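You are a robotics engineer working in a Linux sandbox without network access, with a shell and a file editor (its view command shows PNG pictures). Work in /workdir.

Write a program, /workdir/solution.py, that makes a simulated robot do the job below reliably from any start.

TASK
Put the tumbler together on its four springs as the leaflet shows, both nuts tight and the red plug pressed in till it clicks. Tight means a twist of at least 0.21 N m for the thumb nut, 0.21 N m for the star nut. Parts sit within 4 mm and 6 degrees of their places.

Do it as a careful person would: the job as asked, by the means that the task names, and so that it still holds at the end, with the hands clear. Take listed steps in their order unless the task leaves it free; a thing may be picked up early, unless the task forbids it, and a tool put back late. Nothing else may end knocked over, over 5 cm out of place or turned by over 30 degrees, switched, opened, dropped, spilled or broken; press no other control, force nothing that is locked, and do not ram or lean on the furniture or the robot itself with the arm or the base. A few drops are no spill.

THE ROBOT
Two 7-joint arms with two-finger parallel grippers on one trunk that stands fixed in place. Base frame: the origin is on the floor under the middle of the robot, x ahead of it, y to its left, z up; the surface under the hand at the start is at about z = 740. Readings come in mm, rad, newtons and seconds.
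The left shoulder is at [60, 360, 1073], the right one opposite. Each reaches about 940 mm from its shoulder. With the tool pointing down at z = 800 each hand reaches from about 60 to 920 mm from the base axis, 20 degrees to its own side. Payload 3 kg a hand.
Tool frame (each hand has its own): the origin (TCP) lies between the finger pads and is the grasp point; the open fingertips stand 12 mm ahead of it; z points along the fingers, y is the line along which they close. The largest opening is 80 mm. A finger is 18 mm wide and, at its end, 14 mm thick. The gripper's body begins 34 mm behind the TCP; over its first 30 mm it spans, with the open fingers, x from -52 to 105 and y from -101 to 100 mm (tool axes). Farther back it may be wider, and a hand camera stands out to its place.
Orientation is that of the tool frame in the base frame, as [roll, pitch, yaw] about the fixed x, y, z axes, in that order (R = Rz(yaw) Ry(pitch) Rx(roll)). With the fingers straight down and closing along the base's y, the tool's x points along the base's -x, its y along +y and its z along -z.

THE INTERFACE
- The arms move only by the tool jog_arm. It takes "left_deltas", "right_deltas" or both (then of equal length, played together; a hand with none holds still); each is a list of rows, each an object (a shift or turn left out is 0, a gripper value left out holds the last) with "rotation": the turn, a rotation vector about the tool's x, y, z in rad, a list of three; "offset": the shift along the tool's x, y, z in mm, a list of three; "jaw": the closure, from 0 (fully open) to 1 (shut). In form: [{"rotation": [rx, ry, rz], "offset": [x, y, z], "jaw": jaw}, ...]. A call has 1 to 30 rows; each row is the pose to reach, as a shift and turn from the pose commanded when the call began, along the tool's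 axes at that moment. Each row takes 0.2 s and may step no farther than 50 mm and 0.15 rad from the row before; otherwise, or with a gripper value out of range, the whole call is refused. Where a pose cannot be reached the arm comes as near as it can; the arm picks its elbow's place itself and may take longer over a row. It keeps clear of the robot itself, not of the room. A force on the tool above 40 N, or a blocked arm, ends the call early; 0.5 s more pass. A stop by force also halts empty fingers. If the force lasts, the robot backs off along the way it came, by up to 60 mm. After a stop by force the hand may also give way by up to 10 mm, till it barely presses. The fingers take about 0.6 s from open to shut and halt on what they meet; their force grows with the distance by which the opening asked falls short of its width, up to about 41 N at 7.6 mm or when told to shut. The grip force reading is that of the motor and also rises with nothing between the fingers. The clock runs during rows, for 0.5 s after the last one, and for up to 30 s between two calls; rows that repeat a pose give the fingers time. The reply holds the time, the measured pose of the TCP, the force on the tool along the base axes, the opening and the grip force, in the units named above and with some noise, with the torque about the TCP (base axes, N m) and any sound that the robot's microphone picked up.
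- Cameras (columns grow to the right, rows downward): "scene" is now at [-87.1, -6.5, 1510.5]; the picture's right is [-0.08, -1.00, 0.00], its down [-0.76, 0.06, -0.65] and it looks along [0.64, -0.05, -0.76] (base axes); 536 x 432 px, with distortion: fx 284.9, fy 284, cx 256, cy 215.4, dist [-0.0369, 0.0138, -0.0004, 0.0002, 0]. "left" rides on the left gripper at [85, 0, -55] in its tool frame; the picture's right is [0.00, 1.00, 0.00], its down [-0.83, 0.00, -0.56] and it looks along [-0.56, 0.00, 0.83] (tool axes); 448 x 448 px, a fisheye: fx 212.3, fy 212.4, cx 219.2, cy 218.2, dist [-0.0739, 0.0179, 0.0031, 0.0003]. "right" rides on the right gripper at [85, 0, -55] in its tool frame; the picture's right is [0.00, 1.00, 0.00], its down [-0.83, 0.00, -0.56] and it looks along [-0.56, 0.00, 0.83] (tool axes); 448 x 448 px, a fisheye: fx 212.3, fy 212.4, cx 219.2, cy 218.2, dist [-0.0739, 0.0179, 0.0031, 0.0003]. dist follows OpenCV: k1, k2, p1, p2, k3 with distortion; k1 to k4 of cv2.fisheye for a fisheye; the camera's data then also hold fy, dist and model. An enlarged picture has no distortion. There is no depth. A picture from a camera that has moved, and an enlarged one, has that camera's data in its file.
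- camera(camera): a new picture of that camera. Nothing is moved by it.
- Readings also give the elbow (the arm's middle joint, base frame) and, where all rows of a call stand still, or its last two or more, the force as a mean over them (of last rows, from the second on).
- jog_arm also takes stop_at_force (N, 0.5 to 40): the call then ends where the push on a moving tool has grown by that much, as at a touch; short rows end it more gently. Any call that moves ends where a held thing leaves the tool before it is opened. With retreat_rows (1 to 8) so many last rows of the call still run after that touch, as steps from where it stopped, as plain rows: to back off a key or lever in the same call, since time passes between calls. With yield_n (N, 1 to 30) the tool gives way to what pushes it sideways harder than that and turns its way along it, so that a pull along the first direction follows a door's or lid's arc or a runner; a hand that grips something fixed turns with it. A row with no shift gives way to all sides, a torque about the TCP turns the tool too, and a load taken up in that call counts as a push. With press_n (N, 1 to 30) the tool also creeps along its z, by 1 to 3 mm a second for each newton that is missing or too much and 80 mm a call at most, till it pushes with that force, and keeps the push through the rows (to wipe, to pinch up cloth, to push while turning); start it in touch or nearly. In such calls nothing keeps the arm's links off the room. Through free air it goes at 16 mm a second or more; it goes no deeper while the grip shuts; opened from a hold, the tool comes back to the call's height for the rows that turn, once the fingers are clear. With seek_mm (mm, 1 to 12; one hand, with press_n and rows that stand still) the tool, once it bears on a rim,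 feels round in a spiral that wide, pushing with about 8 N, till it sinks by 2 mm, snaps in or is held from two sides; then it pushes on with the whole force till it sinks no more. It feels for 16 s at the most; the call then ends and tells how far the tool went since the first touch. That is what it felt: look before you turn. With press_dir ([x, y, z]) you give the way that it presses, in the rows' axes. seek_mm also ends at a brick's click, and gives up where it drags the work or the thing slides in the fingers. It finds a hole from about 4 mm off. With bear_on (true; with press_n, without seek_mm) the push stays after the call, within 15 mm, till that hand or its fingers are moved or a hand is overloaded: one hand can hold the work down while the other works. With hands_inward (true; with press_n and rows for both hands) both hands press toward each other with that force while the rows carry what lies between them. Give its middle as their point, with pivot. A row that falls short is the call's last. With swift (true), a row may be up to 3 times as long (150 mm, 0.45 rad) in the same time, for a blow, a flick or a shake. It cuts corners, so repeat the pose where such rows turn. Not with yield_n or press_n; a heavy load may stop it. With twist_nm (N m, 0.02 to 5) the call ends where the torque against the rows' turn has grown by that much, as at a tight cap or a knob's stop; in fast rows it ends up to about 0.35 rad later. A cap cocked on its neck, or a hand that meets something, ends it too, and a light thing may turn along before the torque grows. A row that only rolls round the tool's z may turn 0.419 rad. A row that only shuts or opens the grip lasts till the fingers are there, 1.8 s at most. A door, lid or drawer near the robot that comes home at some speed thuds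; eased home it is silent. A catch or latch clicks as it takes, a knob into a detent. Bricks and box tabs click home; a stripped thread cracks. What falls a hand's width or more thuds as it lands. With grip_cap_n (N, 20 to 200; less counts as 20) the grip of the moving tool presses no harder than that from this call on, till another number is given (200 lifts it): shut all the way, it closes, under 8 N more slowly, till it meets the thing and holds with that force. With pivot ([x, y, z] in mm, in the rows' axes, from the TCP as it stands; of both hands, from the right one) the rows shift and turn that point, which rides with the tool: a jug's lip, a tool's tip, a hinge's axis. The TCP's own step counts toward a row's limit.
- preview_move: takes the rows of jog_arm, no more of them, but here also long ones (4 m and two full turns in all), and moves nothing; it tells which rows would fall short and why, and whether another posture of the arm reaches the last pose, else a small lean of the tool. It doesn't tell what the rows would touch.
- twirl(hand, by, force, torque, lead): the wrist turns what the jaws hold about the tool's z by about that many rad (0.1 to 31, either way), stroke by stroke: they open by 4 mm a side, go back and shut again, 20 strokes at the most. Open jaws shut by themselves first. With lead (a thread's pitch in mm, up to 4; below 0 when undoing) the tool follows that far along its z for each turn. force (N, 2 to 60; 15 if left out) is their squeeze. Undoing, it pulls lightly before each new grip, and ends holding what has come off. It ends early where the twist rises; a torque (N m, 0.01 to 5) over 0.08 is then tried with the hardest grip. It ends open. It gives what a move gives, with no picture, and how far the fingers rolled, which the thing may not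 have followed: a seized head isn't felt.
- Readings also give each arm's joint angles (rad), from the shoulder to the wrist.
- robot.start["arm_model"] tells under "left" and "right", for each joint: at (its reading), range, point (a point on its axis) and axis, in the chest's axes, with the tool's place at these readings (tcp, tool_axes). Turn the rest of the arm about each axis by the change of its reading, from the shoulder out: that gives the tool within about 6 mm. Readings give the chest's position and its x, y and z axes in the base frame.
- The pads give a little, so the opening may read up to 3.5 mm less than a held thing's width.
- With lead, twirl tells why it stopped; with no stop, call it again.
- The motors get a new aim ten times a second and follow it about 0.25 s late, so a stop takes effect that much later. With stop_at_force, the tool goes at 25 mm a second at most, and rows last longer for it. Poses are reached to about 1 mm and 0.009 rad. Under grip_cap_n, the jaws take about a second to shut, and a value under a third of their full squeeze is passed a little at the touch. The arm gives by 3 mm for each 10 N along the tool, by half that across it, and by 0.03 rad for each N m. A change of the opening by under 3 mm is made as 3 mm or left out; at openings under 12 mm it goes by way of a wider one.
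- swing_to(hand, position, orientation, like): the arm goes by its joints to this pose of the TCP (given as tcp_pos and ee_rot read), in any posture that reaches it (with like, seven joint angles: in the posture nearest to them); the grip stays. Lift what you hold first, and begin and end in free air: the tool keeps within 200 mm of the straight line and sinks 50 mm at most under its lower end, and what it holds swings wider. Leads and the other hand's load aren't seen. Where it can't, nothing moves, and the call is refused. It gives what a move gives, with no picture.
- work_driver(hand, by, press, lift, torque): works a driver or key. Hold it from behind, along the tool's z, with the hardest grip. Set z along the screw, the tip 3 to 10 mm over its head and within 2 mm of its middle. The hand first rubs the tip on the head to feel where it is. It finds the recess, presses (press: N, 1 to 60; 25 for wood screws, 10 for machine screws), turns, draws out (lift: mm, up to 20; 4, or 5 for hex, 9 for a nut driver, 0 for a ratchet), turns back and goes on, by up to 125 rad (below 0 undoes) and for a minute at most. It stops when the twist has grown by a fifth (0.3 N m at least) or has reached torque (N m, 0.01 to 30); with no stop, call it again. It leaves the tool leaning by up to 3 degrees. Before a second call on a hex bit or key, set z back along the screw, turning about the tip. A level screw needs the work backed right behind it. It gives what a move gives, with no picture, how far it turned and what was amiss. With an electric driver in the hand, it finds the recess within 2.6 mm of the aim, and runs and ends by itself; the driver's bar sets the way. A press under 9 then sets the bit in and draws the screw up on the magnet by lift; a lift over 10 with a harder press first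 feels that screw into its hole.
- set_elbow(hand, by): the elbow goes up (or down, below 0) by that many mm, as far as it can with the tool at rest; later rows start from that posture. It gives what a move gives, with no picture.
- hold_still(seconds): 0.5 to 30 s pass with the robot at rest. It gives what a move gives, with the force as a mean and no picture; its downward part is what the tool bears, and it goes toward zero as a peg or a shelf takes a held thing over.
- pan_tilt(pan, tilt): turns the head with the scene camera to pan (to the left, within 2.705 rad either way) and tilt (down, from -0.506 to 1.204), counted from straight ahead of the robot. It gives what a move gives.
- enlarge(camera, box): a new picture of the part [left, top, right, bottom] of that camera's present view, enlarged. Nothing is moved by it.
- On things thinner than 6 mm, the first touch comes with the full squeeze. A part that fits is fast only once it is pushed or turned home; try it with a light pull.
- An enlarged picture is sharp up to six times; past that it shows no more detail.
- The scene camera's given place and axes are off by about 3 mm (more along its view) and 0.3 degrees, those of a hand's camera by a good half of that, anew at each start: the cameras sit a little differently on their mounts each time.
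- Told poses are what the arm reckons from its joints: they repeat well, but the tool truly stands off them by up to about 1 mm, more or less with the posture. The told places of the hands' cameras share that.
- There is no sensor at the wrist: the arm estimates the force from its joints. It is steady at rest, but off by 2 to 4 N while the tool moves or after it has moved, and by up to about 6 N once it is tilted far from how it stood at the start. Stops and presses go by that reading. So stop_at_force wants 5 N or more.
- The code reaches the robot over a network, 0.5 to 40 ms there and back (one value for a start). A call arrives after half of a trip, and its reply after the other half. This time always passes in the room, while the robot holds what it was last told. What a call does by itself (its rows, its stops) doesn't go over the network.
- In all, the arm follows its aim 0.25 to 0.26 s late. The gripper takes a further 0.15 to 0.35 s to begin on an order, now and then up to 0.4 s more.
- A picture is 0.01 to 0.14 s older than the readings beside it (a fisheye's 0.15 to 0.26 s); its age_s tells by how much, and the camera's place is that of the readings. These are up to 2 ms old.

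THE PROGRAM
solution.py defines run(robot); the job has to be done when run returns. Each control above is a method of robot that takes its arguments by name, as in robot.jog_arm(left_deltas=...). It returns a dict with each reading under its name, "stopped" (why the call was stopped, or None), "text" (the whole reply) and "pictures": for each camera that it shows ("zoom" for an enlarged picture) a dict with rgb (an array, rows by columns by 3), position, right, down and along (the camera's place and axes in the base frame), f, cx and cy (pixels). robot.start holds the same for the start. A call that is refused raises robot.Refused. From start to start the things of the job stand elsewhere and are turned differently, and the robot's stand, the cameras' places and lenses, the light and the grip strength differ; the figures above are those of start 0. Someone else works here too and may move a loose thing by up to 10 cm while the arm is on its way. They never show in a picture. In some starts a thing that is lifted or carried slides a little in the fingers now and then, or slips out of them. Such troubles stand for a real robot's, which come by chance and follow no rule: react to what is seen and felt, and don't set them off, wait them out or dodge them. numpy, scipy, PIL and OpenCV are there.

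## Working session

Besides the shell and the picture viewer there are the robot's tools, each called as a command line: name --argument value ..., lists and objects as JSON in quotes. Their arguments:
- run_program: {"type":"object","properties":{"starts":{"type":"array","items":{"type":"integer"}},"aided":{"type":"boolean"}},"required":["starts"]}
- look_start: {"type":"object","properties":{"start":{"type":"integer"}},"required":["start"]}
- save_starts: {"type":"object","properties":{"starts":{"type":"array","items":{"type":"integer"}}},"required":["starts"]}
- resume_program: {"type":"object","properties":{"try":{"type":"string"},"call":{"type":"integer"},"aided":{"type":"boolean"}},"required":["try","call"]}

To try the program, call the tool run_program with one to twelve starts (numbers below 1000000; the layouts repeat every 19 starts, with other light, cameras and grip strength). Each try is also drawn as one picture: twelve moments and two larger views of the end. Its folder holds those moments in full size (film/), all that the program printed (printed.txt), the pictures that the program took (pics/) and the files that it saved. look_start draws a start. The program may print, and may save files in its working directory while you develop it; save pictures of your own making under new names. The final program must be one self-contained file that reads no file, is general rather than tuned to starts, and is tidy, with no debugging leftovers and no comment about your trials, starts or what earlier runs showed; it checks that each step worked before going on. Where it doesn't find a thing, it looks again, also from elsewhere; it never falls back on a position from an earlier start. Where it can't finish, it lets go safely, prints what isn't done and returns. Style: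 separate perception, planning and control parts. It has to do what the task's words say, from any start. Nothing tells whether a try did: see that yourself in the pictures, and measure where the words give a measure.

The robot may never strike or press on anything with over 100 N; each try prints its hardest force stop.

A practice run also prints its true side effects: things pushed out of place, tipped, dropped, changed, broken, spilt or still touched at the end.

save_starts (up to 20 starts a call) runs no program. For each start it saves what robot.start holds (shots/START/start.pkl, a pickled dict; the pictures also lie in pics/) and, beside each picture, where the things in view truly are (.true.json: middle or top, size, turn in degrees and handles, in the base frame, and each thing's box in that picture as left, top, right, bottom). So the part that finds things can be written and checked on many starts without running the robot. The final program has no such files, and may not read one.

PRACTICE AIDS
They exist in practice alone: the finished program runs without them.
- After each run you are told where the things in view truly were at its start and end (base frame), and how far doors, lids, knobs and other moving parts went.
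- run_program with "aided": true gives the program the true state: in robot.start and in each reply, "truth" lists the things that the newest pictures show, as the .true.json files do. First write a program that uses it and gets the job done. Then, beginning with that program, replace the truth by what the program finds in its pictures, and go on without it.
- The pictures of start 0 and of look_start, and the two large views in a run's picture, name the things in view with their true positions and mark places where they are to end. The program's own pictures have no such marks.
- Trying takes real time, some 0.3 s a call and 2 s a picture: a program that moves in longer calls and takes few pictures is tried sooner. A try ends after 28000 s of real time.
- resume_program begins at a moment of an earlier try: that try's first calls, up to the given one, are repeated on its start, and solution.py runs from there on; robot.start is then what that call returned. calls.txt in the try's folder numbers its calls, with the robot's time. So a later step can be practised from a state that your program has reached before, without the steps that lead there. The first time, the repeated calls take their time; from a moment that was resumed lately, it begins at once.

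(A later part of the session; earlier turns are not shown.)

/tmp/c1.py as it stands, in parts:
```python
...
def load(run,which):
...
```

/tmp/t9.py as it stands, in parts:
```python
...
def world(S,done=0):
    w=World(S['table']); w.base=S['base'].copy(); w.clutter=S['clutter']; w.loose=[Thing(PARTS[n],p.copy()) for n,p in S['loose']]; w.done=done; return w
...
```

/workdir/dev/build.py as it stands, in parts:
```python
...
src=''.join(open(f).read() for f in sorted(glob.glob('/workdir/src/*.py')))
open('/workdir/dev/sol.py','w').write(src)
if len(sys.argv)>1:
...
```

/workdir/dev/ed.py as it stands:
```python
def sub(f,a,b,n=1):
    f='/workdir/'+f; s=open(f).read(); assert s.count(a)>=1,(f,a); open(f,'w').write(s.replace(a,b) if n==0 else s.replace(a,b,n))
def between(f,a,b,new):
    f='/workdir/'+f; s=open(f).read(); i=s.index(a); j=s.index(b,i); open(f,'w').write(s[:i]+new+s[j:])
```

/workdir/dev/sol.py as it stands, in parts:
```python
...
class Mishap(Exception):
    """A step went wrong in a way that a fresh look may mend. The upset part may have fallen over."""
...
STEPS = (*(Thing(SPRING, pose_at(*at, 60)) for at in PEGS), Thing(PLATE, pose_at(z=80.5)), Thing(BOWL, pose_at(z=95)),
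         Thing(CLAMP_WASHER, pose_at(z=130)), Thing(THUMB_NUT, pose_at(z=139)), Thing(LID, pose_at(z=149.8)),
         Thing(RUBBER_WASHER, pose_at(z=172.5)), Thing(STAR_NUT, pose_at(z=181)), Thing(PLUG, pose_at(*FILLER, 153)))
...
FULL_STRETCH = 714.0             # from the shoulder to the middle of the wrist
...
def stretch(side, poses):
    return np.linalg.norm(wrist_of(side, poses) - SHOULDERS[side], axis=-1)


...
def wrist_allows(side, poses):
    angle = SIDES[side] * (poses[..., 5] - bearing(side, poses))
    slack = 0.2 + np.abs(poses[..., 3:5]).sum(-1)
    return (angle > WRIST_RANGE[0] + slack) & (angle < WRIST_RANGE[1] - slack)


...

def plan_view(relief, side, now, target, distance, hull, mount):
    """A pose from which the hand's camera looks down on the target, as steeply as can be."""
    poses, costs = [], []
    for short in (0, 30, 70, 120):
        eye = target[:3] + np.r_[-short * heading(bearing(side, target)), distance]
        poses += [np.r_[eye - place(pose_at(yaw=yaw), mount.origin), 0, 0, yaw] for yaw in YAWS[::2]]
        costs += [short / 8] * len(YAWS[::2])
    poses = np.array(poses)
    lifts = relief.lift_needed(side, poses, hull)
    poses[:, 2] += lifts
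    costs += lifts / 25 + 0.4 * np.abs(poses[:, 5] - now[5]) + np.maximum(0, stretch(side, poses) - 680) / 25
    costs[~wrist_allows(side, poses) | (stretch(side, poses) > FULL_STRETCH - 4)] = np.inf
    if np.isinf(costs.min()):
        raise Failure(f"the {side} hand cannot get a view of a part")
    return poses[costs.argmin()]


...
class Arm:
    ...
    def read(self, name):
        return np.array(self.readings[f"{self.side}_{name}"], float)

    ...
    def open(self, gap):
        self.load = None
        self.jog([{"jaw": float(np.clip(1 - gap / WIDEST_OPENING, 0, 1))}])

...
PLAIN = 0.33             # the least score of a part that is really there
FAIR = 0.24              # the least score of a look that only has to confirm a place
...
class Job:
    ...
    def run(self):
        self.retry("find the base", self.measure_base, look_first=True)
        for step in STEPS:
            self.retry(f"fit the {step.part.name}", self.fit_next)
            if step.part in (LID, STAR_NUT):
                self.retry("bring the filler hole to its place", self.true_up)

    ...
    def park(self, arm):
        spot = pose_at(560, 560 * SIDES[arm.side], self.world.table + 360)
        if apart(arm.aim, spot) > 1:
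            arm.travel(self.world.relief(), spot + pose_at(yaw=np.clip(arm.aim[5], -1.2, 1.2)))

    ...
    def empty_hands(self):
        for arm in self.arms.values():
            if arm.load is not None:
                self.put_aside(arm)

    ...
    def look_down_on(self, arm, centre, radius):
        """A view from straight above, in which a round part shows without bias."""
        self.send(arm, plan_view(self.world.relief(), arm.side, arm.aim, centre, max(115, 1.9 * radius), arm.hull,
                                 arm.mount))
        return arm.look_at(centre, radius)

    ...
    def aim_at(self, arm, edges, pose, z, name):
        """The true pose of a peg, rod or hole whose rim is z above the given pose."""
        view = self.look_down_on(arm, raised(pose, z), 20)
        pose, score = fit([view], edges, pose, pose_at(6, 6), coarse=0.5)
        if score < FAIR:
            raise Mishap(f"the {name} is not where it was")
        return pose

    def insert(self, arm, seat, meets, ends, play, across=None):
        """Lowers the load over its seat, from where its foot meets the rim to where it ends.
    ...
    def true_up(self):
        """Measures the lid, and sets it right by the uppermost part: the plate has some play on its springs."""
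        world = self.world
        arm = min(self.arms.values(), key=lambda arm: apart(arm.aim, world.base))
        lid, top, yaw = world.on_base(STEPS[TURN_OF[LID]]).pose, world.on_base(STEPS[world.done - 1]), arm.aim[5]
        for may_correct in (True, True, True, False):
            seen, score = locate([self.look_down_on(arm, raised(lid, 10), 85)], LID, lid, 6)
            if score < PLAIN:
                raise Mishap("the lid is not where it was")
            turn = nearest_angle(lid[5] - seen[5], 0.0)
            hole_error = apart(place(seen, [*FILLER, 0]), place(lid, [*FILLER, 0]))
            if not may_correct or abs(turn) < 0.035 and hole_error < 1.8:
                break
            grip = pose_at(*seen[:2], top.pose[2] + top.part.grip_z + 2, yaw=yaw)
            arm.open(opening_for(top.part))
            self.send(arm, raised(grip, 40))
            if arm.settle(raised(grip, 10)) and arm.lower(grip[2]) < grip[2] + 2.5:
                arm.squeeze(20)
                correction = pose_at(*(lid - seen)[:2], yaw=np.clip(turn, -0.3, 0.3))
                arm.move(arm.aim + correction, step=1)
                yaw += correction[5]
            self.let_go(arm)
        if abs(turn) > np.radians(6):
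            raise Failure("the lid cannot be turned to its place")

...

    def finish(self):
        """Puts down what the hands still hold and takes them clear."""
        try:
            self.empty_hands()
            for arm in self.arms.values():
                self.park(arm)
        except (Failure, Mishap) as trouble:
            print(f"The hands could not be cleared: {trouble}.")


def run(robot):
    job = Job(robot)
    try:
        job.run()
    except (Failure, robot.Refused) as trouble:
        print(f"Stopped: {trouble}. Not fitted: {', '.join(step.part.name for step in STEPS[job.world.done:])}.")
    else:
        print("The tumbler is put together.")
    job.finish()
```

run_program --starts '[61,62,65,48,72,73,74,75,76,77,78,40]' --aided true

```text
start 61: the program ran to its end; ended at 1677 s after 898 calls; force stops 0; side effects: none; picture: runs/037_start61/film.png
truly, at the start (base frame, mm): tumbler base middle [612.0, -7.0, 776.0], turned 87.0 degrees; coil spring middle [434.0, -60.0, 755.0], turned 134.0 degrees; coil spring middle [535.0, -120.0, 755.0], turned 90.0 degrees; coil spring middle [662.0, -119.0, 755.0], turned -47.0 degrees; coil spring middle [762.0, -32.0, 755.0], turned -88.0 degrees; shaker plate middle [715.0, 153.0, 796.0], turned -87.0 degrees; tumbler bowl middle [491.0, 181.0, 770.0], turned -16.0 degrees; clamp washer middle [716.0, -170.0, 744.0], turned -143.0 degrees; tumbler lid middle [581.0, -248.0, 751.0], turned -175.0 degrees; rubber washer middle [801.0, -339.0, 744.0], turned -13.0 degrees; thumb nut middle [698.0, -292.0, 747.0], turned -81.0 degrees; star nut middle [847.0, -279.0, 749.0], turned 154.0 degrees; filler plug middle [381.0, -30.0, 749.0], turned 80.0 degrees;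 black fan pendant middle [541.0, 325.0, 770.0], turned -90.0 degrees; copper fan pendant middle [505.0, 325.0, 770.0], turned -90.0 degrees; gold fan pendant middle [577.0, 325.0, 770.0], turned -90.0 degrees
truly, at the end (base frame, mm): tumbler base middle [612.0, -7.0, 776.0], turned 87.0 degrees; coil spring middle [644.0, 20.0, 815.0], turned -71.0 degrees; shaker plate middle [612.0, -7.0, 877.0], turned -94.0 degrees; tumbler bowl middle [611.0, -6.0, 865.0], turned -17.0 degrees; tumbler lid middle [612.0, -7.0, 901.0], turned 87.0 degrees; rubber washer middle [612.0, -7.0, 917.0], turned -2.0 degrees; star nut middle [612.0, -7.0, 930.0], turned -81.0 degrees; filler plug middle [614.0, 33.0, 902.0], turned 98.0 degrees; rack foot middle [605.0, 530.0, 859.0], turned -90.0 degrees; hook bar middle [497.0, 530.0, 748.0], turned -90.0 degrees; cloth middle [596.0, -467.0, 756.0], its own corners [[550.0, -560.0, 752.0], [600.0, -549.0, 755.0], [592.0, -360.0, 741.0], [530.0, -453.0, 741.0]], 28% lying open; leaflet middle [819.0, -620.0, 873.0], turned -90.0 degrees; hook bar middle [711.0, 530.0, 748.0], turned -90.0 degrees; gold fan pendant middle [577.0, 325.0, 770.0], turned -90.0 degrees; black fan pendant middle [541.0, 325.0, 770.0], turned -90.0 degrees; copper fan pendant middle [613.0, 325.0, 770.0], turned -90.0 degrees
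While trying to fit the thumb nut: the thumb nut slipped out of the fingers.
While trying to fit the star nut: the star nut slipped out of the fingers.
While trying to fit the star nut: no hand can get at the star nut.
While trying to fit the star nut: the star nut slipped out of the fingers.
The tumbler is put together.
calls 898 real 2433 fitted 12

start 62: the program ran to its end; ended at 1349 s after 697 calls; force stops 0; side effects: none; picture: runs/037_start62/film.png
truly, at the start (base frame, mm): tumbler base middle [679.0, 74.0, 776.0], turned -91.0 degrees; coil spring middle [846.0, 16.0, 755.0], turned -83.0 degrees; coil spring middle [462.0, 177.0, 755.0], turned -179.0 degrees; coil spring middle [488.0, 57.0, 755.0], turned 16.0 degrees; coil spring middle [793.0, 49.0, 755.0], turned -154.0 degrees; shaker plate middle [800.0, 228.0, 796.0], turned -87.0 degrees; tumbler bowl middle [655.0, 265.0, 770.0], turned -90.0 degrees; clamp washer middle [568.0, -11.0, 744.0], turned 150.0 degrees; tumbler lid middle [598.0, -132.0, 751.0], turned -89.0 degrees; rubber washer middle [751.0, -185.0, 744.0], turned -165.0 degrees; thumb nut middle [551.0, 97.0, 747.0], turned -125.0 degrees; star nut middle [792.0, -264.0, 749.0], turned 179.0 degrees; filler plug middle [799.0, -59.0, 749.0], turned -141.0 degrees; cloth middle [696.0, -367.0, 756.0], its own corners [[649.0, -460.0, 752.0], [700.0, -449.0, 755.0], [692.0, -260.0, 741.0], [630.0, -353.0, 741.0]], 28% lying open; copper fan pendant middle [605.0, 425.0, 770.0], turned -90.0 degrees; black fan pendant middle [641.0, 425.0, 770.0], turned -90.0 degrees
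truly, at the end (base frame, mm): tumbler base middle [679.0, 74.0, 776.0], turned -91.0 degrees; coil spring middle [648.0, 45.0, 815.0], turned -71.0 degrees; coil spring middle [707.0, 43.0, 815.0], turned 155.0 degrees; coil spring middle [710.0, 102.0, 815.0], turned 20.0 degrees; coil spring middle [651.0, 104.0, 815.0], turned -139.0 degrees; shaker plate middle [679.0, 74.0, 877.0], turned -93.0 degrees; tumbler bowl middle [679.0, 74.0, 865.0], turned -93.0 degrees; clamp washer middle [679.0, 73.0, 874.0], turned -155.0 degrees; tumbler lid middle [679.0, 74.0, 901.0], turned -92.0 degrees; rubber washer middle [679.0, 74.0, 917.0], turned -159.0 degrees; thumb nut middle [679.0, 74.0, 886.0], turned -174.0 degrees; star nut middle [679.0, 74.0, 930.0], turned 127.0 degrees; filler plug middle [678.0, 34.0, 902.0], turned -19.0 degrees; copper fan pendant middle [605.0, 425.0, 770.0], turned -90.0 degrees; hook bar middle [597.0, 630.0, 748.0], turned -90.0 degrees; black fan pendant middle [641.0, 425.0, 770.0], turned -90.0 degrees
The tumbler is put together.
calls 697 real 2068 fitted 12

start 65: the program ran to its end; ended at 1429 s after 749 calls; force stops 0; side effects: none; picture: runs/037_start65/film.png
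truly, at the start (base frame, mm): tumbler base middle [590.0, 25.0, 776.0], turned -90.0 degrees; coil spring middle [600.0, -210.0, 755.0], turned 87.0 degrees; coil spring middle [395.0, -11.0, 755.0], turned -139.0 degrees; coil spring middle [761.0, 11.0, 755.0], turned -133.0 degrees; coil spring middle [460.0, -11.0, 755.0], turned 38.0 degrees; shaker plate middle [725.0, 200.0, 796.0], turned -90.0 degrees; tumbler bowl middle [566.0, 218.0, 770.0], turned -82.0 degrees; clamp washer middle [706.0, -21.0, 744.0], turned 149.0 degrees; tumbler lid middle [483.0, -184.0, 751.0], turned -96.0 degrees; rubber washer middle [458.0, 83.0, 744.0], turned 57.0 degrees; thumb nut middle [742.0, -155.0, 747.0], turned 66.0 degrees; star nut middle [765.0, 100.0, 749.0], turned 172.0 degrees; filler plug middle [374.0, 33.0, 749.0], turned 1.0 degrees; gold fan pendant middle [577.0, 375.0, 770.0], turned -90.0 degrees; copper fan pendant middle [613.0, 375.0, 770.0], turned -90.0 degrees; black fan pendant middle [541.0, 375.0, 770.0], turned -90.0 degrees
truly, at the end (base frame, mm): tumbler base middle [590.0, 25.0, 776.0], turned -90.0 degrees; shaker plate middle [590.0, 25.0, 877.0], turned -88.0 degrees; tumbler bowl middle [591.0, 25.0, 865.0], turned -78.0 degrees; tumbler lid middle [590.0, 25.0, 901.0], turned -91.0 degrees; rubber washer middle [590.0, 25.0, 917.0], turned 57.0 degrees; star nut middle [590.0, 25.0, 930.0], turned 127.0 degrees; filler plug middle [589.0, -15.0, 902.0], turned 49.0 degrees; rack foot middle [605.0, 580.0, 859.0], turned -90.0 degrees; hook bar middle [497.0, 580.0, 748.0], turned -90.0 degrees; cloth middle [596.0, -417.0, 756.0], its own corners [[549.0, -510.0, 752.0], [600.0, -499.0, 755.0], [592.0, -310.0, 741.0],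 [530.0, -403.0, 741.0]], 28% lying open; leaflet middle [819.0, -570.0, 873.0], turned -90.0 degrees; black fan pendant middle [541.0, 375.0, 770.0], turned -90.0 degrees; gold fan pendant middle [577.0, 375.0, 770.0], turned -90.0 degrees; copper fan pendant middle [505.0, 375.0, 770.0], turned -90.0 degrees; copper fan pendant middle [613.0, 375.0, 770.0], turned -90.0 degrees; hook bar middle [711.0, 580.0, 748.0], turned -90.0 degrees
While trying to fit the star nut: the fingers missed the star nut.
The tumbler is put together.
calls 749 real 2226 fitted 12

start 48: the program ran to its end; ended at 1553 s after 814 calls; force stops 0; side effects: none; picture: runs/037_start48/film.png
truly, at the start (base frame, mm): tumbler base middle [640.0, -75.0, 776.0], turned -90.0 degrees; coil spring middle [529.0, -27.0, 755.0], turned -9.0 degrees; coil spring middle [791.0, -270.0, 755.0], turned 3.0 degrees; coil spring middle [796.0, -216.0, 755.0], turned -57.0 degrees; coil spring middle [574.0, -295.0, 755.0], turned -8.0 degrees; shaker plate middle [771.0, 108.0, 796.0], turned -90.0 degrees; tumbler bowl middle [589.0, 114.0, 770.0], turned 30.0 degrees; clamp washer middle [857.0, -347.0, 744.0], turned 113.0 degrees; tumbler lid middle [427.0, -189.0, 751.0], turned -108.0 degrees; rubber washer middle [586.0, -251.0, 744.0], turned -73.0 degrees; thumb nut middle [798.0, -49.0, 747.0], turned 75.0 degrees; star nut middle [797.0, -104.0, 749.0], turned 167.0 degrees; filler plug middle [624.0, -194.0, 749.0], turned 10.0 degrees; copper fan pendant middle [663.0, 275.0, 770.0], turned -90.0 degrees; gold fan pendant middle [627.0, 275.0, 770.0], turned -90.0 degrees; black fan pendant middle [699.0, 275.0, 770.0], turned -90.0 degrees
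truly, at the end (base frame, mm): tumbler base middle [640.0, -75.0, 776.0], turned -90.0 degrees; coil spring middle [670.0, -45.0, 815.0], turned -6.0 degrees; coil spring middle [611.0, -45.0, 815.0], turned -1.0 degrees; coil spring middle [610.0, -104.0, 815.0], turned -46.0 degrees; coil spring middle [670.0, -105.0, 815.0], turned -24.0 degrees; shaker plate middle [640.0, -74.0, 877.0], turned -91.0 degrees; tumbler bowl middle [639.0, -73.0, 865.0], turned 34.0 degrees; clamp washer middle [639.0, -75.0, 874.0], turned 111.0 degrees; tumbler lid middle [639.0, -74.0, 901.0], turned -88.0 degrees; rubber washer middle [639.0, -74.0, 917.0], turned -81.0 degrees; thumb nut middle [640.0, -74.0, 886.0], turned 51.0 degrees; star nut middle [640.0, -74.0, 930.0], turned 128.0 degrees; filler plug middle [640.0, -114.0, 902.0], turned -5.0 degrees; cloth middle [646.0, -517.0, 756.0], its own corners [[599.0, -610.0, 752.0], [650.0, -599.0, 755.0], [642.0, -410.0, 741.0], [580.0, -503.0, 741.0]], 28% lying open; hook bar middle [547.0, 480.0, 748.0], turned -90.0 degrees; rack foot middle [655.0, 480.0, 859.0], turned -90.0 degrees
While trying to fit the spring: the fingers missed the spring.
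The tumbler is put together.
calls 814 real 2430 fitted 12

start 72: the program ran to its end; ended at 1509 s after 805 calls; force stops 0; side effects: none; picture: runs/037_start72/film.png
truly, at the start (base frame, mm): tumbler base middle [580.0, -130.0, 776.0], turned -87.0 degrees; coil spring middle [713.0, -157.0, 755.0], turned 40.0 degrees; coil spring middle [588.0, -29.0, 755.0], turned -2.0 degrees; coil spring middle [693.0, -261.0, 755.0], turned 34.0 degrees; coil spring middle [756.0, -121.0, 755.0], turned -25.0 degrees; shaker plate middle [715.0, 40.0, 796.0], turned -94.0 degrees; tumbler bowl middle [464.0, 73.0, 770.0], turned -74.0 degrees; clamp washer middle [837.0, -428.0, 744.0], turned -129.0 degrees; tumbler lid middle [575.0, -331.0, 751.0], turned -98.0 degrees; rubber washer middle [433.0, -167.0, 744.0], turned 51.0 degrees; thumb nut middle [704.0, -309.0, 747.0], turned -4.0 degrees; star nut middle [739.0, -378.0, 749.0], turned 114.0 degrees; filler plug middle [728.0, -73.0, 749.0], turned -147.0 degrees; copper fan pendant middle [505.0, 225.0, 770.0], turned -90.0 degrees; black fan pendant middle [541.0, 225.0, 770.0], turned -90.0 degrees; gold fan pendant middle [577.0, 225.0, 770.0], turned -90.0 degrees
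truly, at the end (base frame, mm): tumbler base middle [580.0, -130.0, 776.0], turned -87.0 degrees; coil spring middle [609.0, -99.0, 815.0], turned 47.0 degrees; shaker plate middle [580.0, -130.0, 877.0], turned 91.0 degrees; tumbler bowl middle [581.0, -130.0, 865.0], turned -74.0 degrees; clamp washer middle [581.0, -130.0, 874.0], turned -153.0 degrees; tumbler lid middle [580.0, -130.0, 901.0], turned -88.0 degrees; rubber washer middle [580.0, -130.0, 917.0], turned 35.0 degrees; thumb nut middle [580.0, -130.0, 886.0], turned -26.0 degrees; star nut middle [580.0, -130.0, 930.0], turned 73.0 degrees; filler plug middle [582.0, -170.0, 902.0], turned -152.0 degrees; cloth middle [596.0, -567.0, 756.0], its own corners [[549.0, -660.0, 752.0], [600.0, -649.0, 755.0], [592.0, -460.0, 741.0], [530.0, -553.0, 741.0]], 28% lying open; rack foot middle [605.0, 430.0, 859.0], turned -90.0 degrees; hook bar middle [497.0, 430.0, 748.0], turned -90.0 degrees; leaflet middle [819.0, -720.0, 873.0], turned -90.0 degrees; hook bar middle [711.0, 430.0, 748.0], turned -90.0 degrees; hook bar middle [774.0, 430.0, 748.0], turned -90.0 degrees
While trying to fit the plate: the plate slipped out of the fingers.
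While trying to fit the lid: the lid slipped out of the fingers.
The tumbler is put together.
calls 805 real 2238 fitted 12

start 73: the program ran to its end; ended at 1462 s after 767 calls; force stops 0; side effects: none; picture: runs/037_start73/film.png
truly, at the start (base frame, mm): tumbler base middle [594.0, -102.0, 776.0], turned 86.0 degrees; coil spring middle [550.0, 76.0, 755.0], turned -138.0 degrees; coil spring middle [633.0, 200.0, 755.0], turned 13.0 degrees; coil spring middle [705.0, -221.0, 755.0], turned 150.0 degrees; coil spring middle [691.0, -278.0, 755.0], turned -20.0 degrees; shaker plate middle [709.0, 59.0, 796.0], turned 171.0 degrees; tumbler bowl middle [430.0, 111.0, 770.0], turned -67.0 degrees; clamp washer middle [427.0, -69.0, 744.0], turned 139.0 degrees; tumbler lid middle [469.0, -283.0, 751.0], turned -100.0 degrees; rubber washer middle [753.0, -96.0, 744.0], turned 156.0 degrees; thumb nut middle [748.0, -283.0, 747.0], turned -155.0 degrees; star nut middle [781.0, -363.0, 749.0], turned 115.0 degrees; filler plug middle [477.0, -130.0, 749.0], turned 82.0 degrees; gold fan pendant middle [577.0, 275.0, 770.0], turned -90.0 degrees; copper fan pendant middle [613.0, 275.0, 770.0], turned -90.0 degrees; black fan pendant middle [541.0, 275.0, 770.0], turned -90.0 degrees
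truly, at the end (base frame, mm): tumbler base middle [594.0, -102.0, 776.0], turned 86.0 degrees; coil spring middle [626.0, -75.0, 815.0], turned 151.0 degrees; shaker plate middle [594.0, -102.0, 877.0], turned 174.0 degrees; tumbler bowl middle [593.0, -102.0, 865.0], turned -69.0 degrees; clamp washer middle [593.0, -102.0, 874.0], turned 133.0 degrees; tumbler lid middle [595.0, -102.0, 901.0], turned 87.0 degrees; rubber washer middle [594.0, -102.0, 917.0], turned 145.0 degrees; thumb nut middle [594.0, -102.0, 886.0], turned 177.0 degrees; star nut middle [594.0, -102.0, 930.0], turned 55.0 degrees; filler plug middle [597.0, -62.0, 902.0], turned -168.0 degrees; cloth middle [596.0, -517.0, 756.0], its own corners [[549.0, -610.0, 752.0], [600.0, -599.0, 755.0], [592.0, -410.0, 741.0], [530.0, -503.0, 741.0]], 28% lying open; rack foot middle [605.0, 480.0, 859.0], turned -90.0 degrees; hook bar middle [497.0, 480.0, 748.0], turned -90.0 degrees; leaflet middle [819.0, -670.0, 873.0], turned -90.0 degrees; hook bar middle [711.0, 480.0, 748.0], turned -90.0 degrees; hook bar middle [774.0, 480.0, 748.0], turned -90.0 degrees
While trying to fit the bowl: the bowl is not where it was seen.
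The tumbler is put together.
calls 767 real 2277 fitted 12

start 74: the program ran to its end; ended at 1493 s after 794 calls; force stops 0; side effects: none; picture: runs/037_start74/film.png
truly, at the start (base frame, mm): tumbler base middle [597.0, -19.0, 776.0], turned -94.0 degrees; coil spring middle [764.0, -194.0, 755.0], turned 114.0 degrees; coil spring middle [598.0, -158.0, 755.0], turned -165.0 degrees; coil spring middle [377.0, -94.0, 755.0], turned 132.0 degrees; coil spring middle [725.0, -19.0, 755.0], turned 41.0 degrees; shaker plate middle [642.0, 156.0, 796.0], turned 170.0 degrees; tumbler bowl middle [367.0, 131.0, 770.0], turned -109.0 degrees; clamp washer middle [713.0, -350.0, 744.0], turned 60.0 degrees; tumbler lid middle [393.0, -239.0, 751.0], turned -173.0 degrees; rubber washer middle [768.0, -46.0, 744.0], turned 96.0 degrees; thumb nut middle [443.0, -48.0, 747.0], turned 41.0 degrees; star nut middle [592.0, -256.0, 749.0], turned -90.0 degrees; filler plug middle [725.0, -132.0, 749.0], turned -91.0 degrees; copper fan pendant middle [505.0, 325.0, 770.0], turned -90.0 degrees; black fan pendant middle [541.0, 325.0, 770.0], turned -90.0 degrees; gold fan pendant middle [577.0, 325.0, 770.0], turned -90.0 degrees
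truly, at the end (base frame, mm): tumbler base middle [597.0, -19.0, 776.0], turned -94.0 degrees; coil spring middle [565.0, -46.0, 815.0], turned 107.0 degrees; coil spring middle [629.0, 8.0, 815.0], turned -162.0 degrees; coil spring middle [624.0, -51.0, 815.0], turned 130.0 degrees; coil spring middle [569.0, 13.0, 815.0], turned 43.0 degrees; shaker plate middle [596.0, -19.0, 877.0], turned 176.0 degrees; tumbler bowl middle [596.0, -20.0, 865.0], turned -117.0 degrees; clamp washer middle [597.0, -19.0, 874.0], turned 59.0 degrees; tumbler lid middle [597.0, -18.0, 901.0], turned -94.0 degrees; rubber washer middle [597.0, -19.0, 917.0], turned 35.0 degrees; thumb nut middle [596.0, -19.0, 886.0], turned 7.0 degrees; star nut middle [596.0, -19.0, 930.0], turned -144.0 degrees; filler plug middle [594.0, -58.0, 902.0], turned 15.0 degrees; rack foot middle [605.0, 530.0, 859.0], turned -90.0 degrees; hook bar middle [497.0, 530.0, 748.0], turned -90.0 degrees; cloth middle [596.0, -467.0, 756.0], its own corners [[550.0, -560.0, 752.0], [600.0, -549.0, 755.0], [592.0, -360.0, 741.0], [530.0, -453.0, 741.0]], 28% lying open
While trying to fit the spring: the spring slipped out of the fingers.
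The tumbler is put together.
calls 794 real 2301 fitted 12

start 75: the program ran to its end; ended at 1421 s after 738 calls; force stops 0; side effects: none; picture: runs/037_start75/film.png
truly, at the start (base frame, mm): tumbler base middle [591.0, 45.0, 776.0], turned 158.0 degrees; coil spring middle [685.0, -88.0, 755.0], turned 49.0 degrees; coil spring middle [727.0, -97.0, 755.0], turned 91.0 degrees; coil spring middle [748.0, -15.0, 755.0], turned 138.0 degrees; coil spring middle [565.0, 221.0, 755.0], turned 162.0 degrees; shaker plate middle [680.0, 254.0, 796.0], turned -79.0 degrees; tumbler bowl middle [457.0, 270.0, 770.0], turned 3.0 degrees; clamp washer middle [369.0, -12.0, 744.0], turned -166.0 degrees; tumbler lid middle [519.0, -147.0, 751.0], turned -2.0 degrees; rubber washer middle [639.0, -141.0, 744.0], turned -9.0 degrees; thumb nut middle [461.0, -3.0, 747.0], turned 19.0 degrees; star nut middle [753.0, -202.0, 749.0], turned 13.0 degrees; filler plug middle [415.0, 120.0, 749.0], turned 53.0 degrees; copper fan pendant middle [505.0, 425.0, 770.0], turned -90.0 degrees; black fan pendant middle [541.0, 425.0, 770.0], turned -90.0 degrees; gold fan pendant middle [577.0, 425.0, 770.0], turned -90.0 degrees
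truly, at the end (base frame, mm): tumbler base middle [591.0, 45.0, 776.0], turned 157.0 degrees; shaker plate middle [591.0, 45.0, 877.0], turned -114.0 degrees; tumbler bowl middle [591.0, 45.0, 865.0], turned -6.0 degrees; tumbler lid middle [591.0, 46.0, 901.0], turned 157.0 degrees; rubber washer middle [591.0, 45.0, 917.0], turned -11.0 degrees; star nut middle [591.0, 45.0, 930.0], turned -33.0 degrees; filler plug middle [554.0, 61.0, 902.0], turned 94.0 degrees; rack foot middle [605.0, 630.0, 859.0], turned -90.0 degrees; gold fan pendant middle [577.0, 425.0, 770.0], turned -90.0 degrees; black fan pendant middle [541.0, 425.0, 770.0], turned -90.0 degrees; copper fan pendant middle [613.0, 425.0, 770.0], turned -90.0 degrees; hook bar middle [497.0, 630.0, 748.0], turned -90.0 degrees; copper fan pendant middle [505.0, 425.0, 770.0], turned -90.0 degrees; black fan pendant middle [649.0, 425.0, 770.0], turned -90.0 degrees; leaflet middle [819.0, -520.0, 873.0], turned -90.0 degrees; gold fan pendant middle [685.0, 425.0, 770.0], turned -90.0 degrees
While trying to fit the plug: the plug slipped out of the fingers.
The tumbler is put together.
calls 738 real 2094 fitted 12

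start 76: the program ran to its end; ended at 1315 s after 702 calls; force stops 0; side effects: none; picture: runs/037_start76/film.png
truly, at the start (base frame, mm): tumbler base middle [539.0, -16.0, 776.0], turned -107.0 degrees; coil spring middle [377.0, 72.0, 755.0], turned 113.0 degrees; coil spring middle [346.0, -108.0, 755.0], turned 156.0 degrees; coil spring middle [669.0, -228.0, 755.0], turned 125.0 degrees; coil spring middle [641.0, -326.0, 755.0], turned -132.0 degrees; shaker plate middle [708.0, 68.0, 796.0], turned -100.0 degrees; tumbler bowl middle [555.0, 165.0, 770.0], turned -90.0 degrees; clamp washer middle [664.0, -106.0, 744.0], turned -64.0 degrees; tumbler lid middle [559.0, -217.0, 751.0], turned 179.0 degrees; rubber washer middle [730.0, -86.0, 744.0], turned -168.0 degrees; thumb nut middle [671.0, -167.0, 747.0], turned 42.0 degrees; star nut middle [768.0, -335.0, 749.0], turned -111.0 degrees; filler plug middle [405.0, -178.0, 749.0], turned 134.0 degrees; black fan pendant middle [541.0, 325.0, 770.0], turned -90.0 degrees; copper fan pendant middle [505.0, 325.0, 770.0], turned -90.0 degrees; gold fan pendant middle [577.0, 325.0, 770.0], turned -90.0 degrees
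truly, at the end (base frame, mm): tumbler base middle [539.0, -16.0, 776.0], turned -107.0 degrees; coil spring middle [577.0, 4.0, 815.0], turned 113.0 degrees; coil spring middle [501.0, -35.0, 815.0], turned 126.0 degrees; coil spring middle [519.0, 21.0, 815.0], turned -131.0 degrees; shaker plate middle [539.0, -16.0, 877.0], turned -107.0 degrees; tumbler bowl middle [539.0, -16.0, 865.0], turned -88.0 degrees; clamp washer middle [539.0, -15.0, 874.0], turned -116.0 degrees; tumbler lid middle [540.0, -16.0, 901.0], turned -106.0 degrees; rubber washer middle [540.0, -16.0, 917.0], turned -177.0 degrees; thumb nut middle [539.0, -16.0, 886.0], turned 24.0 degrees; star nut middle [539.0, -16.0, 930.0], turned -150.0 degrees; filler plug middle [529.0, -55.0, 902.0], turned -122.0 degrees; rack foot middle [605.0, 530.0, 859.0], turned -90.0 degrees; hook bar middle [497.0, 530.0, 748.0], turned -90.0 degrees; cloth middle [596.0, -467.0, 756.0], its own corners [[549.0, -560.0, 752.0], [600.0, -549.0, 755.0], [592.0, -360.0, 741.0], [530.0, -453.0, 741.0]], 28% lying open; leaflet middle [819.0, -620.0, 873.0], turned -90.0 degrees
The tumbler is put together.
calls 702 real 2150 fitted 12

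start 77: the program ran to its end; ended at 1292 s after 627 calls; force stops 0; side effects: none; picture: runs/037_start77/film.png
truly, at the start (base frame, mm): tumbler base middle [629.0, -15.0, 776.0], turned 5.0 degrees; coil spring middle [701.0, -129.0, 755.0], turned -19.0 degrees; coil spring middle [753.0, -59.0, 755.0], turned -151.0 degrees; coil spring middle [753.0, 9.0, 755.0], turned -33.0 degrees; coil spring middle [724.0, -299.0, 755.0], turned -88.0 degrees; shaker plate middle [711.0, 166.0, 796.0], turned -98.0 degrees; tumbler bowl middle [389.0, 43.0, 770.0], turned 99.0 degrees; clamp washer middle [600.0, -140.0, 744.0], turned 7.0 degrees; tumbler lid middle [452.0, -211.0, 751.0], turned 55.0 degrees; thumb nut middle [724.0, -188.0, 747.0], turned -67.0 degrees; star nut middle [634.0, -248.0, 749.0], turned 50.0 degrees; filler plug middle [366.0, -79.0, 749.0], turned -21.0 degrees; copper fan pendant middle [505.0, 325.0, 770.0], turned -90.0 degrees; black fan pendant middle [541.0, 325.0, 770.0], turned -90.0 degrees; gold fan pendant middle [577.0, 325.0, 770.0], turned -90.0 degrees; copper fan pendant middle [613.0, 325.0, 770.0], turned -90.0 degrees
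truly, at the end (base frame, mm): tumbler base middle [629.0, -15.0, 776.0], turned 5.0 degrees; coil spring middle [597.0, 13.0, 815.0], turned -20.0 degrees; coil spring middle [601.0, -47.0, 815.0], turned -154.0 degrees; coil spring middle [661.0, -42.0, 815.0], turned 26.0 degrees; coil spring middle [656.0, 17.0, 815.0], turned -89.0 degrees; shaker plate middle [629.0, -15.0, 877.0], turned 93.0 degrees; tumbler bowl middle [630.0, -15.0, 865.0], turned 96.0 degrees; clamp washer middle [629.0, -15.0, 874.0], turned -5.0 degrees; tumbler lid middle [629.0, -15.0, 901.0], turned 7.0 degrees; rubber washer middle [629.0, -15.0, 917.0], turned -55.0 degrees; thumb nut middle [629.0, -15.0, 886.0], turned -107.0 degrees; star nut middle [629.0, -15.0, 930.0], turned 0.0 degrees; filler plug middle [669.0, -11.0, 902.0], turned -74.0 degrees; rack foot middle [605.0, 530.0, 859.0], turned -90.0 degrees; hook bar middle [497.0, 530.0, 748.0], turned -90.0 degrees; cloth middle [596.0, -467.0, 756.0], its own corners [[549.0, -560.0, 752.0], [600.0, -549.0, 755.0], [592.0, -360.0, 741.0], [530.0, -453.0, 741.0]], 28% lying open
The tumbler is put together.
calls 627 real 2173 fitted 12

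start 78: the program ran to its end; ended at 1499 s after 804 calls; force stops 0; side effects: none; picture: runs/037_start78/film.png
truly, at the start (base frame, mm): tumbler base middle [734.0, 64.0, 776.0], turned -78.0 degrees; coil spring middle [532.0, 112.0, 755.0], turned -140.0 degrees; coil spring middle [780.0, -67.0, 755.0], turned 85.0 degrees; coil spring middle [854.0, 81.0, 755.0], turned -39.0 degrees; coil spring middle [616.0, 103.0, 755.0], turned -2.0 degrees; shaker plate middle [792.0, 300.0, 796.0], turned 87.0 degrees; tumbler bowl middle [616.0, 263.0, 770.0], turned -35.0 degrees; clamp washer middle [528.0, -96.0, 744.0], turned 93.0 degrees; tumbler lid middle [655.0, -115.0, 751.0], turned -90.0 degrees; rubber washer middle [823.0, -183.0, 744.0], turned 13.0 degrees; thumb nut middle [832.0, -69.0, 747.0], turned -102.0 degrees; star nut middle [770.0, -248.0, 749.0], turned 49.0 degrees; filler plug middle [474.0, 129.0, 749.0], turned 171.0 degrees; cloth middle [696.0, -367.0, 756.0], its own corners [[649.0, -460.0, 752.0], [700.0, -449.0, 755.0], [692.0, -260.0, 741.0], [630.0, -353.0, 741.0]], 28% lying open; copper fan pendant middle [605.0, 425.0, 770.0], turned -90.0 degrees; black fan pendant middle [641.0, 425.0, 770.0], turned -90.0 degrees
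truly, at the end (base frame, mm): tumbler base middle [734.0, 64.0, 776.0], turned -78.0 degrees; coil spring middle [769.0, 40.0, 815.0], turned -167.0 degrees; coil spring middle [699.0, 87.0, 815.0], turned 78.0 degrees; coil spring middle [710.0, 29.0, 815.0], turned -35.0 degrees; coil spring middle [757.0, 98.0, 815.0], turned -57.0 degrees; shaker plate middle [734.0, 63.0, 877.0], turned 101.0 degrees; tumbler bowl middle [734.0, 63.0, 865.0], turned -54.0 degrees; clamp washer middle [734.0, 62.0, 874.0], turned 42.0 degrees; tumbler lid middle [734.0, 63.0, 901.0], turned -77.0 degrees; rubber washer middle [735.0, 63.0, 917.0], turned 3.0 degrees; thumb nut middle [734.0, 63.0, 886.0], turned 156.0 degrees; star nut middle [734.0, 63.0, 930.0], turned -1.0 degrees; filler plug middle [743.0, 24.0, 902.0], turned -96.0 degrees; copper fan pendant middle [605.0, 425.0, 770.0], turned -90.0 degrees; hook bar middle [597.0, 630.0, 748.0], turned -90.0 degrees; black fan pendant middle [641.0, 425.0, 770.0], turned -90.0 degrees
The tumbler is put together.
calls 804 real 2239 fitted 12

start 40: the program ran to its end; ended at 1566 s after 841 calls; force stops 0; side effects: none; picture: runs/037_start40/film.png
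truly, at the start (base frame, mm): tumbler base middle [734.0, 64.0, 776.0], turned -78.0 degrees; coil spring middle [532.0, 112.0, 755.0], turned -140.0 degrees; coil spring middle [780.0, -67.0, 755.0], turned 85.0 degrees; coil spring middle [854.0, 81.0, 755.0], turned -39.0 degrees; coil spring middle [616.0, 103.0, 755.0], turned -2.0 degrees; shaker plate middle [792.0, 300.0, 796.0], turned 87.0 degrees; tumbler bowl middle [616.0, 263.0, 770.0], turned -35.0 degrees; clamp washer middle [528.0, -96.0, 744.0], turned 93.0 degrees; tumbler lid middle [655.0, -115.0, 751.0], turned -90.0 degrees; rubber washer middle [823.0, -183.0, 744.0], turned 13.0 degrees; thumb nut middle [832.0, -69.0, 747.0], turned -102.0 degrees; star nut middle [770.0, -248.0, 749.0], turned 49.0 degrees; filler plug middle [474.0, 129.0, 749.0], turned 171.0 degrees; copper fan pendant middle [605.0, 425.0, 770.0], turned -90.0 degrees; black fan pendant middle [641.0, 425.0, 770.0], turned -90.0 degrees; gold fan pendant middle [677.0, 425.0, 770.0], turned -90.0 degrees
truly, at the end (base frame, mm): tumbler base middle [734.0, 64.0, 776.0], turned -78.0 degrees; coil spring middle [769.0, 40.0, 815.0], turned -167.0 degrees; coil spring middle [699.0, 87.0, 815.0], turned 77.0 degrees; coil spring middle [711.0, 28.0, 815.0], turned -35.0 degrees; coil spring middle [757.0, 98.0, 815.0], turned -57.0 degrees; shaker plate middle [734.0, 63.0, 877.0], turned 101.0 degrees; tumbler bowl middle [734.0, 63.0, 865.0], turned -77.0 degrees; clamp washer middle [735.0, 63.0, 874.0], turned 43.0 degrees; tumbler lid middle [734.0, 63.0, 901.0], turned -77.0 degrees; rubber washer middle [734.0, 63.0, 917.0], turned 4.0 degrees; thumb nut middle [734.0, 63.0, 886.0], turned -120.0 degrees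; star nut middle [734.0, 63.0, 930.0], turned -2.0 degrees; filler plug middle [743.0, 24.0, 902.0], turned -90.0 degrees; copper fan pendant middle [605.0, 425.0, 770.0], turned -90.0 degrees; hook bar middle [597.0, 630.0, 748.0], turned -90.0 degrees; black fan pendant middle [641.0, 425.0, 770.0], turned -90.0 degrees
The tumbler is put together.
calls 841 real 2377 fitted 12
```

```bash
cd /workdir; cp -r src /tmp/src_037; cat > /tmp/ti3.py <<'E'
import re,glob,sys,numpy as np
np.set_printoptions(precision=2,suppress=True,linewidth=200)
out=[]
for f in sorted(glob.glob(f'/workdir/runs/{sys.argv[1]}*/log.txt')):
    rows=[]
    for l in open(f):
        if '>> tighten' in l: rows.append(('MARK',l.split('tighten')[1].split('real')[0].strip())); continue
        m=re.match(r'#\d+\s+\. (\S+) \w t=\d+ \[(\S+), (\S+), (\S+)\] \[ *(\S+) +(\S+) +(\S+) *\].*F \[(\S+), (\S+), (\S+)\] Tz (\S+) gap (\S+)',l)
        if m: rows.append((m[1].split('<')[0],float(m[4]),float(m[11]),float(m[12])))
    for i,r in enumerate(rows):
        if r[0]=='MARK':
            j=i+2
            while rows[j][0]!='open': j+=1
            seg=rows[i+1:j+2]; T=np.array([x[2] for x in seg]); k=[x[0] for x in seg].index('squeeze')
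            base=np.mean([*T[:k+2],*T[-2:]]); load=T[k+2:-3]; z=np.array([x[1] for x in seg[k+2:-3]]); g=np.array([x[3] for x in seg[k+2:-3]])
            peak=np.convolve(load,np.ones(3)/3,'valid').max() if len(load)>2 else load.max()
            out.append((round(peak-base,2),f[-15:-8],r[1],len(load),'lift %.1f pry %.1f'%(z[-1]-z.min(),g[-1]-g.min())))
out.sort()
for o in out[:8]: print(*o)
print(len(out),np.percentile([o[0] for o in out],[0,10,50,90,100]))
E
python /tmp/ti3.py '03[67]'; grep -c "squeeze<true_up" runs/037*/log.txt | tr '\n' ' '; grep -h "FIT LID true_up" runs/037_start{61,62,65,78}/log.txt | sed 's/  */ /g' | awk 'NR%2==0' | cut -c1-170
```

```text
0.32 start74 right star nut 38 lift 1.4 pry 0.0
0.33 start75 right star nut 27 lift 1.3 pry 0.8
0.38 start78 left thumb nut 7 lift 0.1 pry 0.8
0.39 start60 left thumb nut 10 lift 0.2 pry 0.9
0.4 start61 right thumb nut 34 lift 1.6 pry 0.0
0.4 start70 right star nut 19 lift 1.4 pry 0.0
0.42 start66 right star nut 28 lift 0.1 pry 0.8
0.42 start78 left star nut 29 lift 0.6 pry 0.8
47 [0.32 0.4  0.5  0.6  0.79]
runs/037_start40/log.txt:0 runs/037_start48/log.txt:0 runs/037_start61/log.txt:0 runs/037_start62/log.txt:1 runs/037_start65/log.txt:2 runs/037_start72/log.txt:0 runs/037_start73/log.txt:2 runs/037_start74/log.txt:1 runs/037_start75/log.txt:0 runs/037_start76/log.txt:1 runs/037_start77/log.txt:0 runs/037_start78/log.txt:0 #506 FIT LID true_up<retry<run [612.22 -8.51 890.1 0. 0. 1.52] d [ 0.12 -0.08 0. 0. 0. 0. ] s=0.63 err [ 0.22 -0.51 0.85] yaw 87/87 tilt 0
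#851 FIT LID true_up<retry<run [612.24 -7.13 890.1 0. 0. 1.51] d [ 0. -0.12 0. 0. 0. -0. ] s=0.44 err [ 0.24 -0.13 0.85] yaw 87/86 tilt 0
#503 FIT LID true_up<retry<run [680.49 73. 889.7 0. 0. -1.59] d [ 0.23 -0.12 0. 0. 0. -0.01] s=0.71 err [ 0.49 -1. 0.45] yaw -91/-91 tilt 0
#517 FIT LID true_up<retry<run [679.12 73.99 889.7 0. 0. -1.58] d [ 0. -0.04 0. 0. 0. 0.01] s=0.71 err [ 1.12 -0.01 0.45] yaw -91/-91 tilt 0
#614 FIT LID true_up<retry<run [679.6 74.03 889.7 0. 0. -1.6 ] d [ 0. 0.08 0. 0. 0. -0.01] s=0.48 err [0.6 0.03 0.45] yaw -91/-91 tilt 0
#508 FIT LID true_up<retry<run [590.6 25.17 890.1 0. 0. -1.63] d [-0.12 0. 0. 0. 0. -0.06] s=0.65 err [-0.4 0.17 0.85] yaw -93/-93 tilt 0
#522 FIT LID true_up<retry<run [590.02 25.3 890.1 0. 0. -1.6 ] d [-0.12 0.04 0. 0. 0. -0.03] s=0.66 err [0.02 0.3 0.85] yaw -92/-91 tilt 0
#688 FIT LID true_up<retry<run [588.55 26.32 890.1 0. 0. -1.6 ] d [-0.04 0.08 0. 0. 0. -0.03] s=0.46 err [-0.45 0.32 0.85] yaw -92/-92 tilt 0
#704 FIT LID true_up<retry<run [589.31 25.7 890.1 0. 0. -1.57] d [-0.14 0.12 0. 0. 0. 0. ] s=0.45 err [0.31 0.7 0.85] yaw -90/-90 tilt 0
#570 FIT LID true_up<retry<run [734.21 64.5 890.5 0. 0. -1.36] d [-0.19 0.08 0. 0. 0. 0.01] s=0.65 err [0.21 0.5 1.25] yaw -78/-78 tilt 0
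#756 FIT LID true_up<retry<run [734.68 63.92 890.5 0. 0. -1.36] d [0.21 0.08 0. 0. 0. 0. ] s=0.44 err [0.68 0.92 1.25] yaw -78/-77 tilt 0
```

View /workdir/runs/037_start61/film.png

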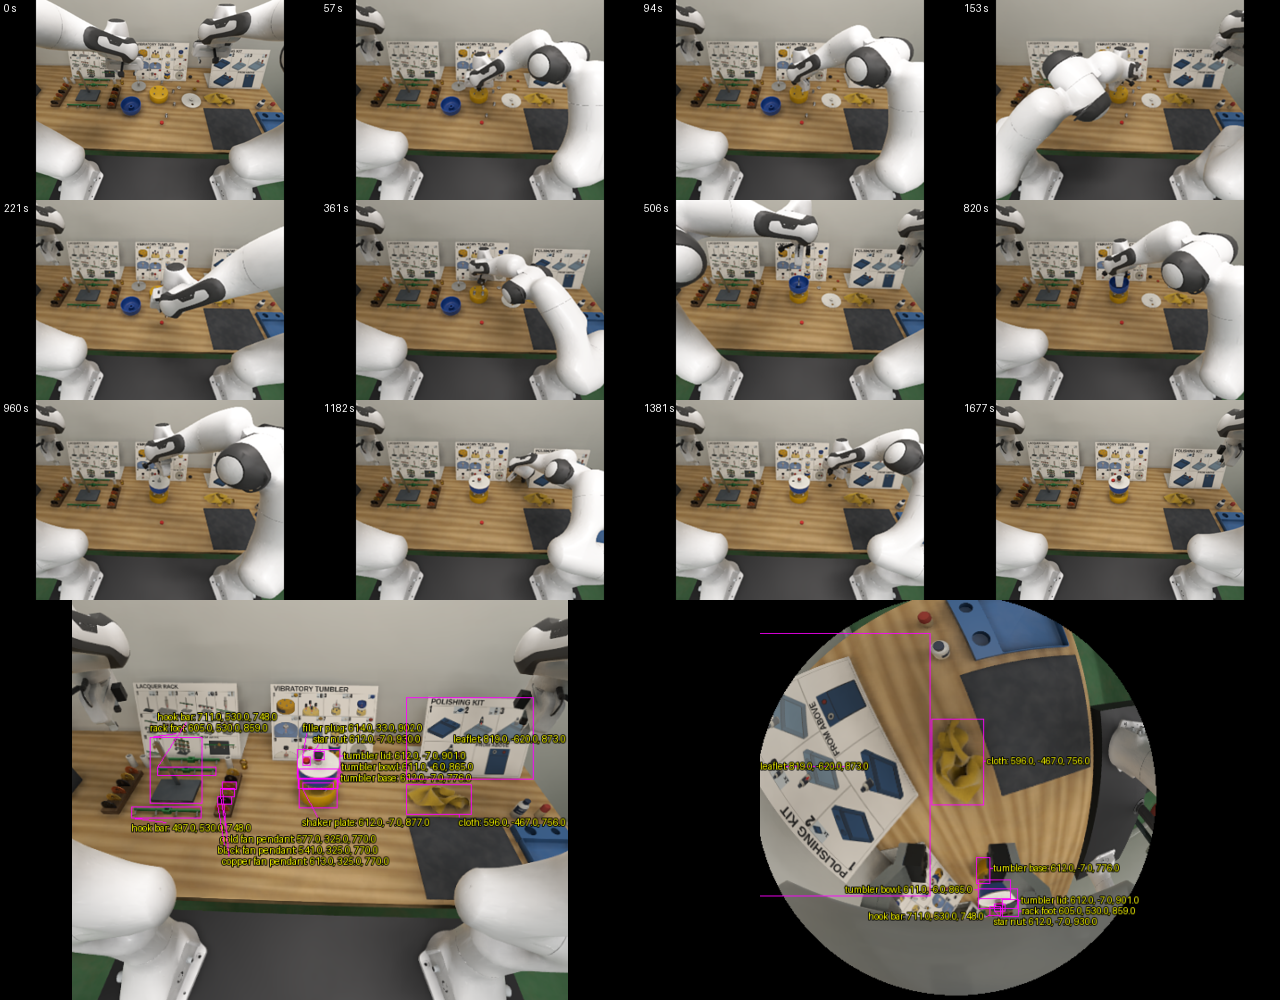

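```bash
cd /workdir && cat > /tmp/e4.py <<'E'
import sys; sys.path.insert(0,'/workdir/dev')
from ed import *
A,B,C,D,J='src/a_head.py','src/b_perception.py','src/c_planning.py','src/d_control.py','src/e_job.py'
sub(C,'''def plan_view(relief, side, now, target, distance, hull, mount):
    """A pose from which the hand's camera looks down on the target, as steeply as can be."""''','''def plan_view(relief, side, now, target, distance, hull, mount, laden):
    """A pose from which the hand's camera looks down on the target, as steeply as can be.

    A laden hand keeps to the near side, rather than carry its load across the work.
    """''')
sub(C,'''    costs[~wrist_allows(side, poses) | (stretch(side, poses) > FULL_STRETCH - 4)] = np.inf
''','''    costs += laden * np.linalg.norm((poses - now)[:, :2], axis=1) / 80
    costs[~wrist_allows(side, poses) | (stretch(side, poses) > FULL_STRETCH - 4)] = np.inf
''')
sub(J,'''                                 arm.mount))''','''                                 arm.mount, laden=arm.load is not None))''')
sub(J,'''            if score < PLAIN:
                raise Mishap("the lid is not where it was")''','''            if score < FAIR:
                raise Mishap("the lid is not where it was")''')
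between(J,"    def finish(self)","def run(robot)",'''    def finish(self):
        """Puts down what the hands still hold and takes them clear."""
        self.empty_hands()
        for arm in self.arms.values():
            self.park(arm)


''')
sub(J,'''        print(f"Stopped: {trouble}. Not fitted: {', '.join(step.part.name for step in STEPS[job.world.done:])}.")
    else:
        print("The tumbler is put together.")
    job.finish()''','''        print(f"Stopped: {trouble}. Not fitted: {', '.join(step.part.name for step in STEPS[job.world.done:])}.")
    else:
        print("The tumbler is put together.")
    try:
        job.finish()
    except (Failure, Mishap, robot.Refused) as trouble:
        print(f"The hands could not be cleared: {trouble}.")''')
E
python /tmp/e4.py && python dev/build.py debug && cat > /tmp/unused.py <<'E'
import ast,re,collections
s=open('/workdir/dev/sol.py').read(); t=ast.parse(s)
names=set()
for n in ast.walk(t):
    if isinstance(n,(ast.FunctionDef,ast.ClassDef)): names.add(n.name)
    if isinstance(n,ast.Name) and isinstance(n.ctx,ast.Store): names.add(n.id)
    if isinstance(n,ast.Attribute) and isinstance(n.ctx,ast.Store): names.add(n.attr)
    if isinstance(n,ast.alias): names.add(n.asname or n.name)
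print('once:',[n for n in names if len(re.findall(r'\b'+n+r'\b',s))<2])
for f in ast.walk(t):
    if isinstance(f,ast.FunctionDef):
        st={n.id for n in ast.walk(f) if isinstance(n,ast.Name) and isinstance(n.ctx,ast.Store)}|{a.arg for a in f.args.args}
        ld={n.id for n in ast.walk(f) if isinstance(n,ast.Name) and isinstance(n.ctx,ast.Load)}
        if st-ld-{'_','self'}: print(f.name,st-ld-{'_','self'})
import builtins
top=names|set(dir(builtins))|{a.arg for f in ast.walk(t) if isinstance(f,(ast.FunctionDef,ast.Lambda)) for a in f.args.args+[x for x in (f.args.kwarg,f.args.vararg) if x]}|{h.name for h in ast.walk(t) if isinstance(h,ast.ExceptHandler)}
print('undefined:',{n.id for n in ast.walk(t) if isinstance(n,ast.Name)}-top)
E
python /tmp/unused.py; awk 'length>120{print FILENAME":"FNR": "length}' src/*.py; grep -c crack runs/03[67]*/log.txt | grep -v ":0"; grep -h "FIT LID true_up" runs/037*/log.txt | grep -o "s=0\.[0-9]*" | sort | head -3
```

```text
once: []
undefined: set()
s=0.44
s=0.44
s=0.45
```

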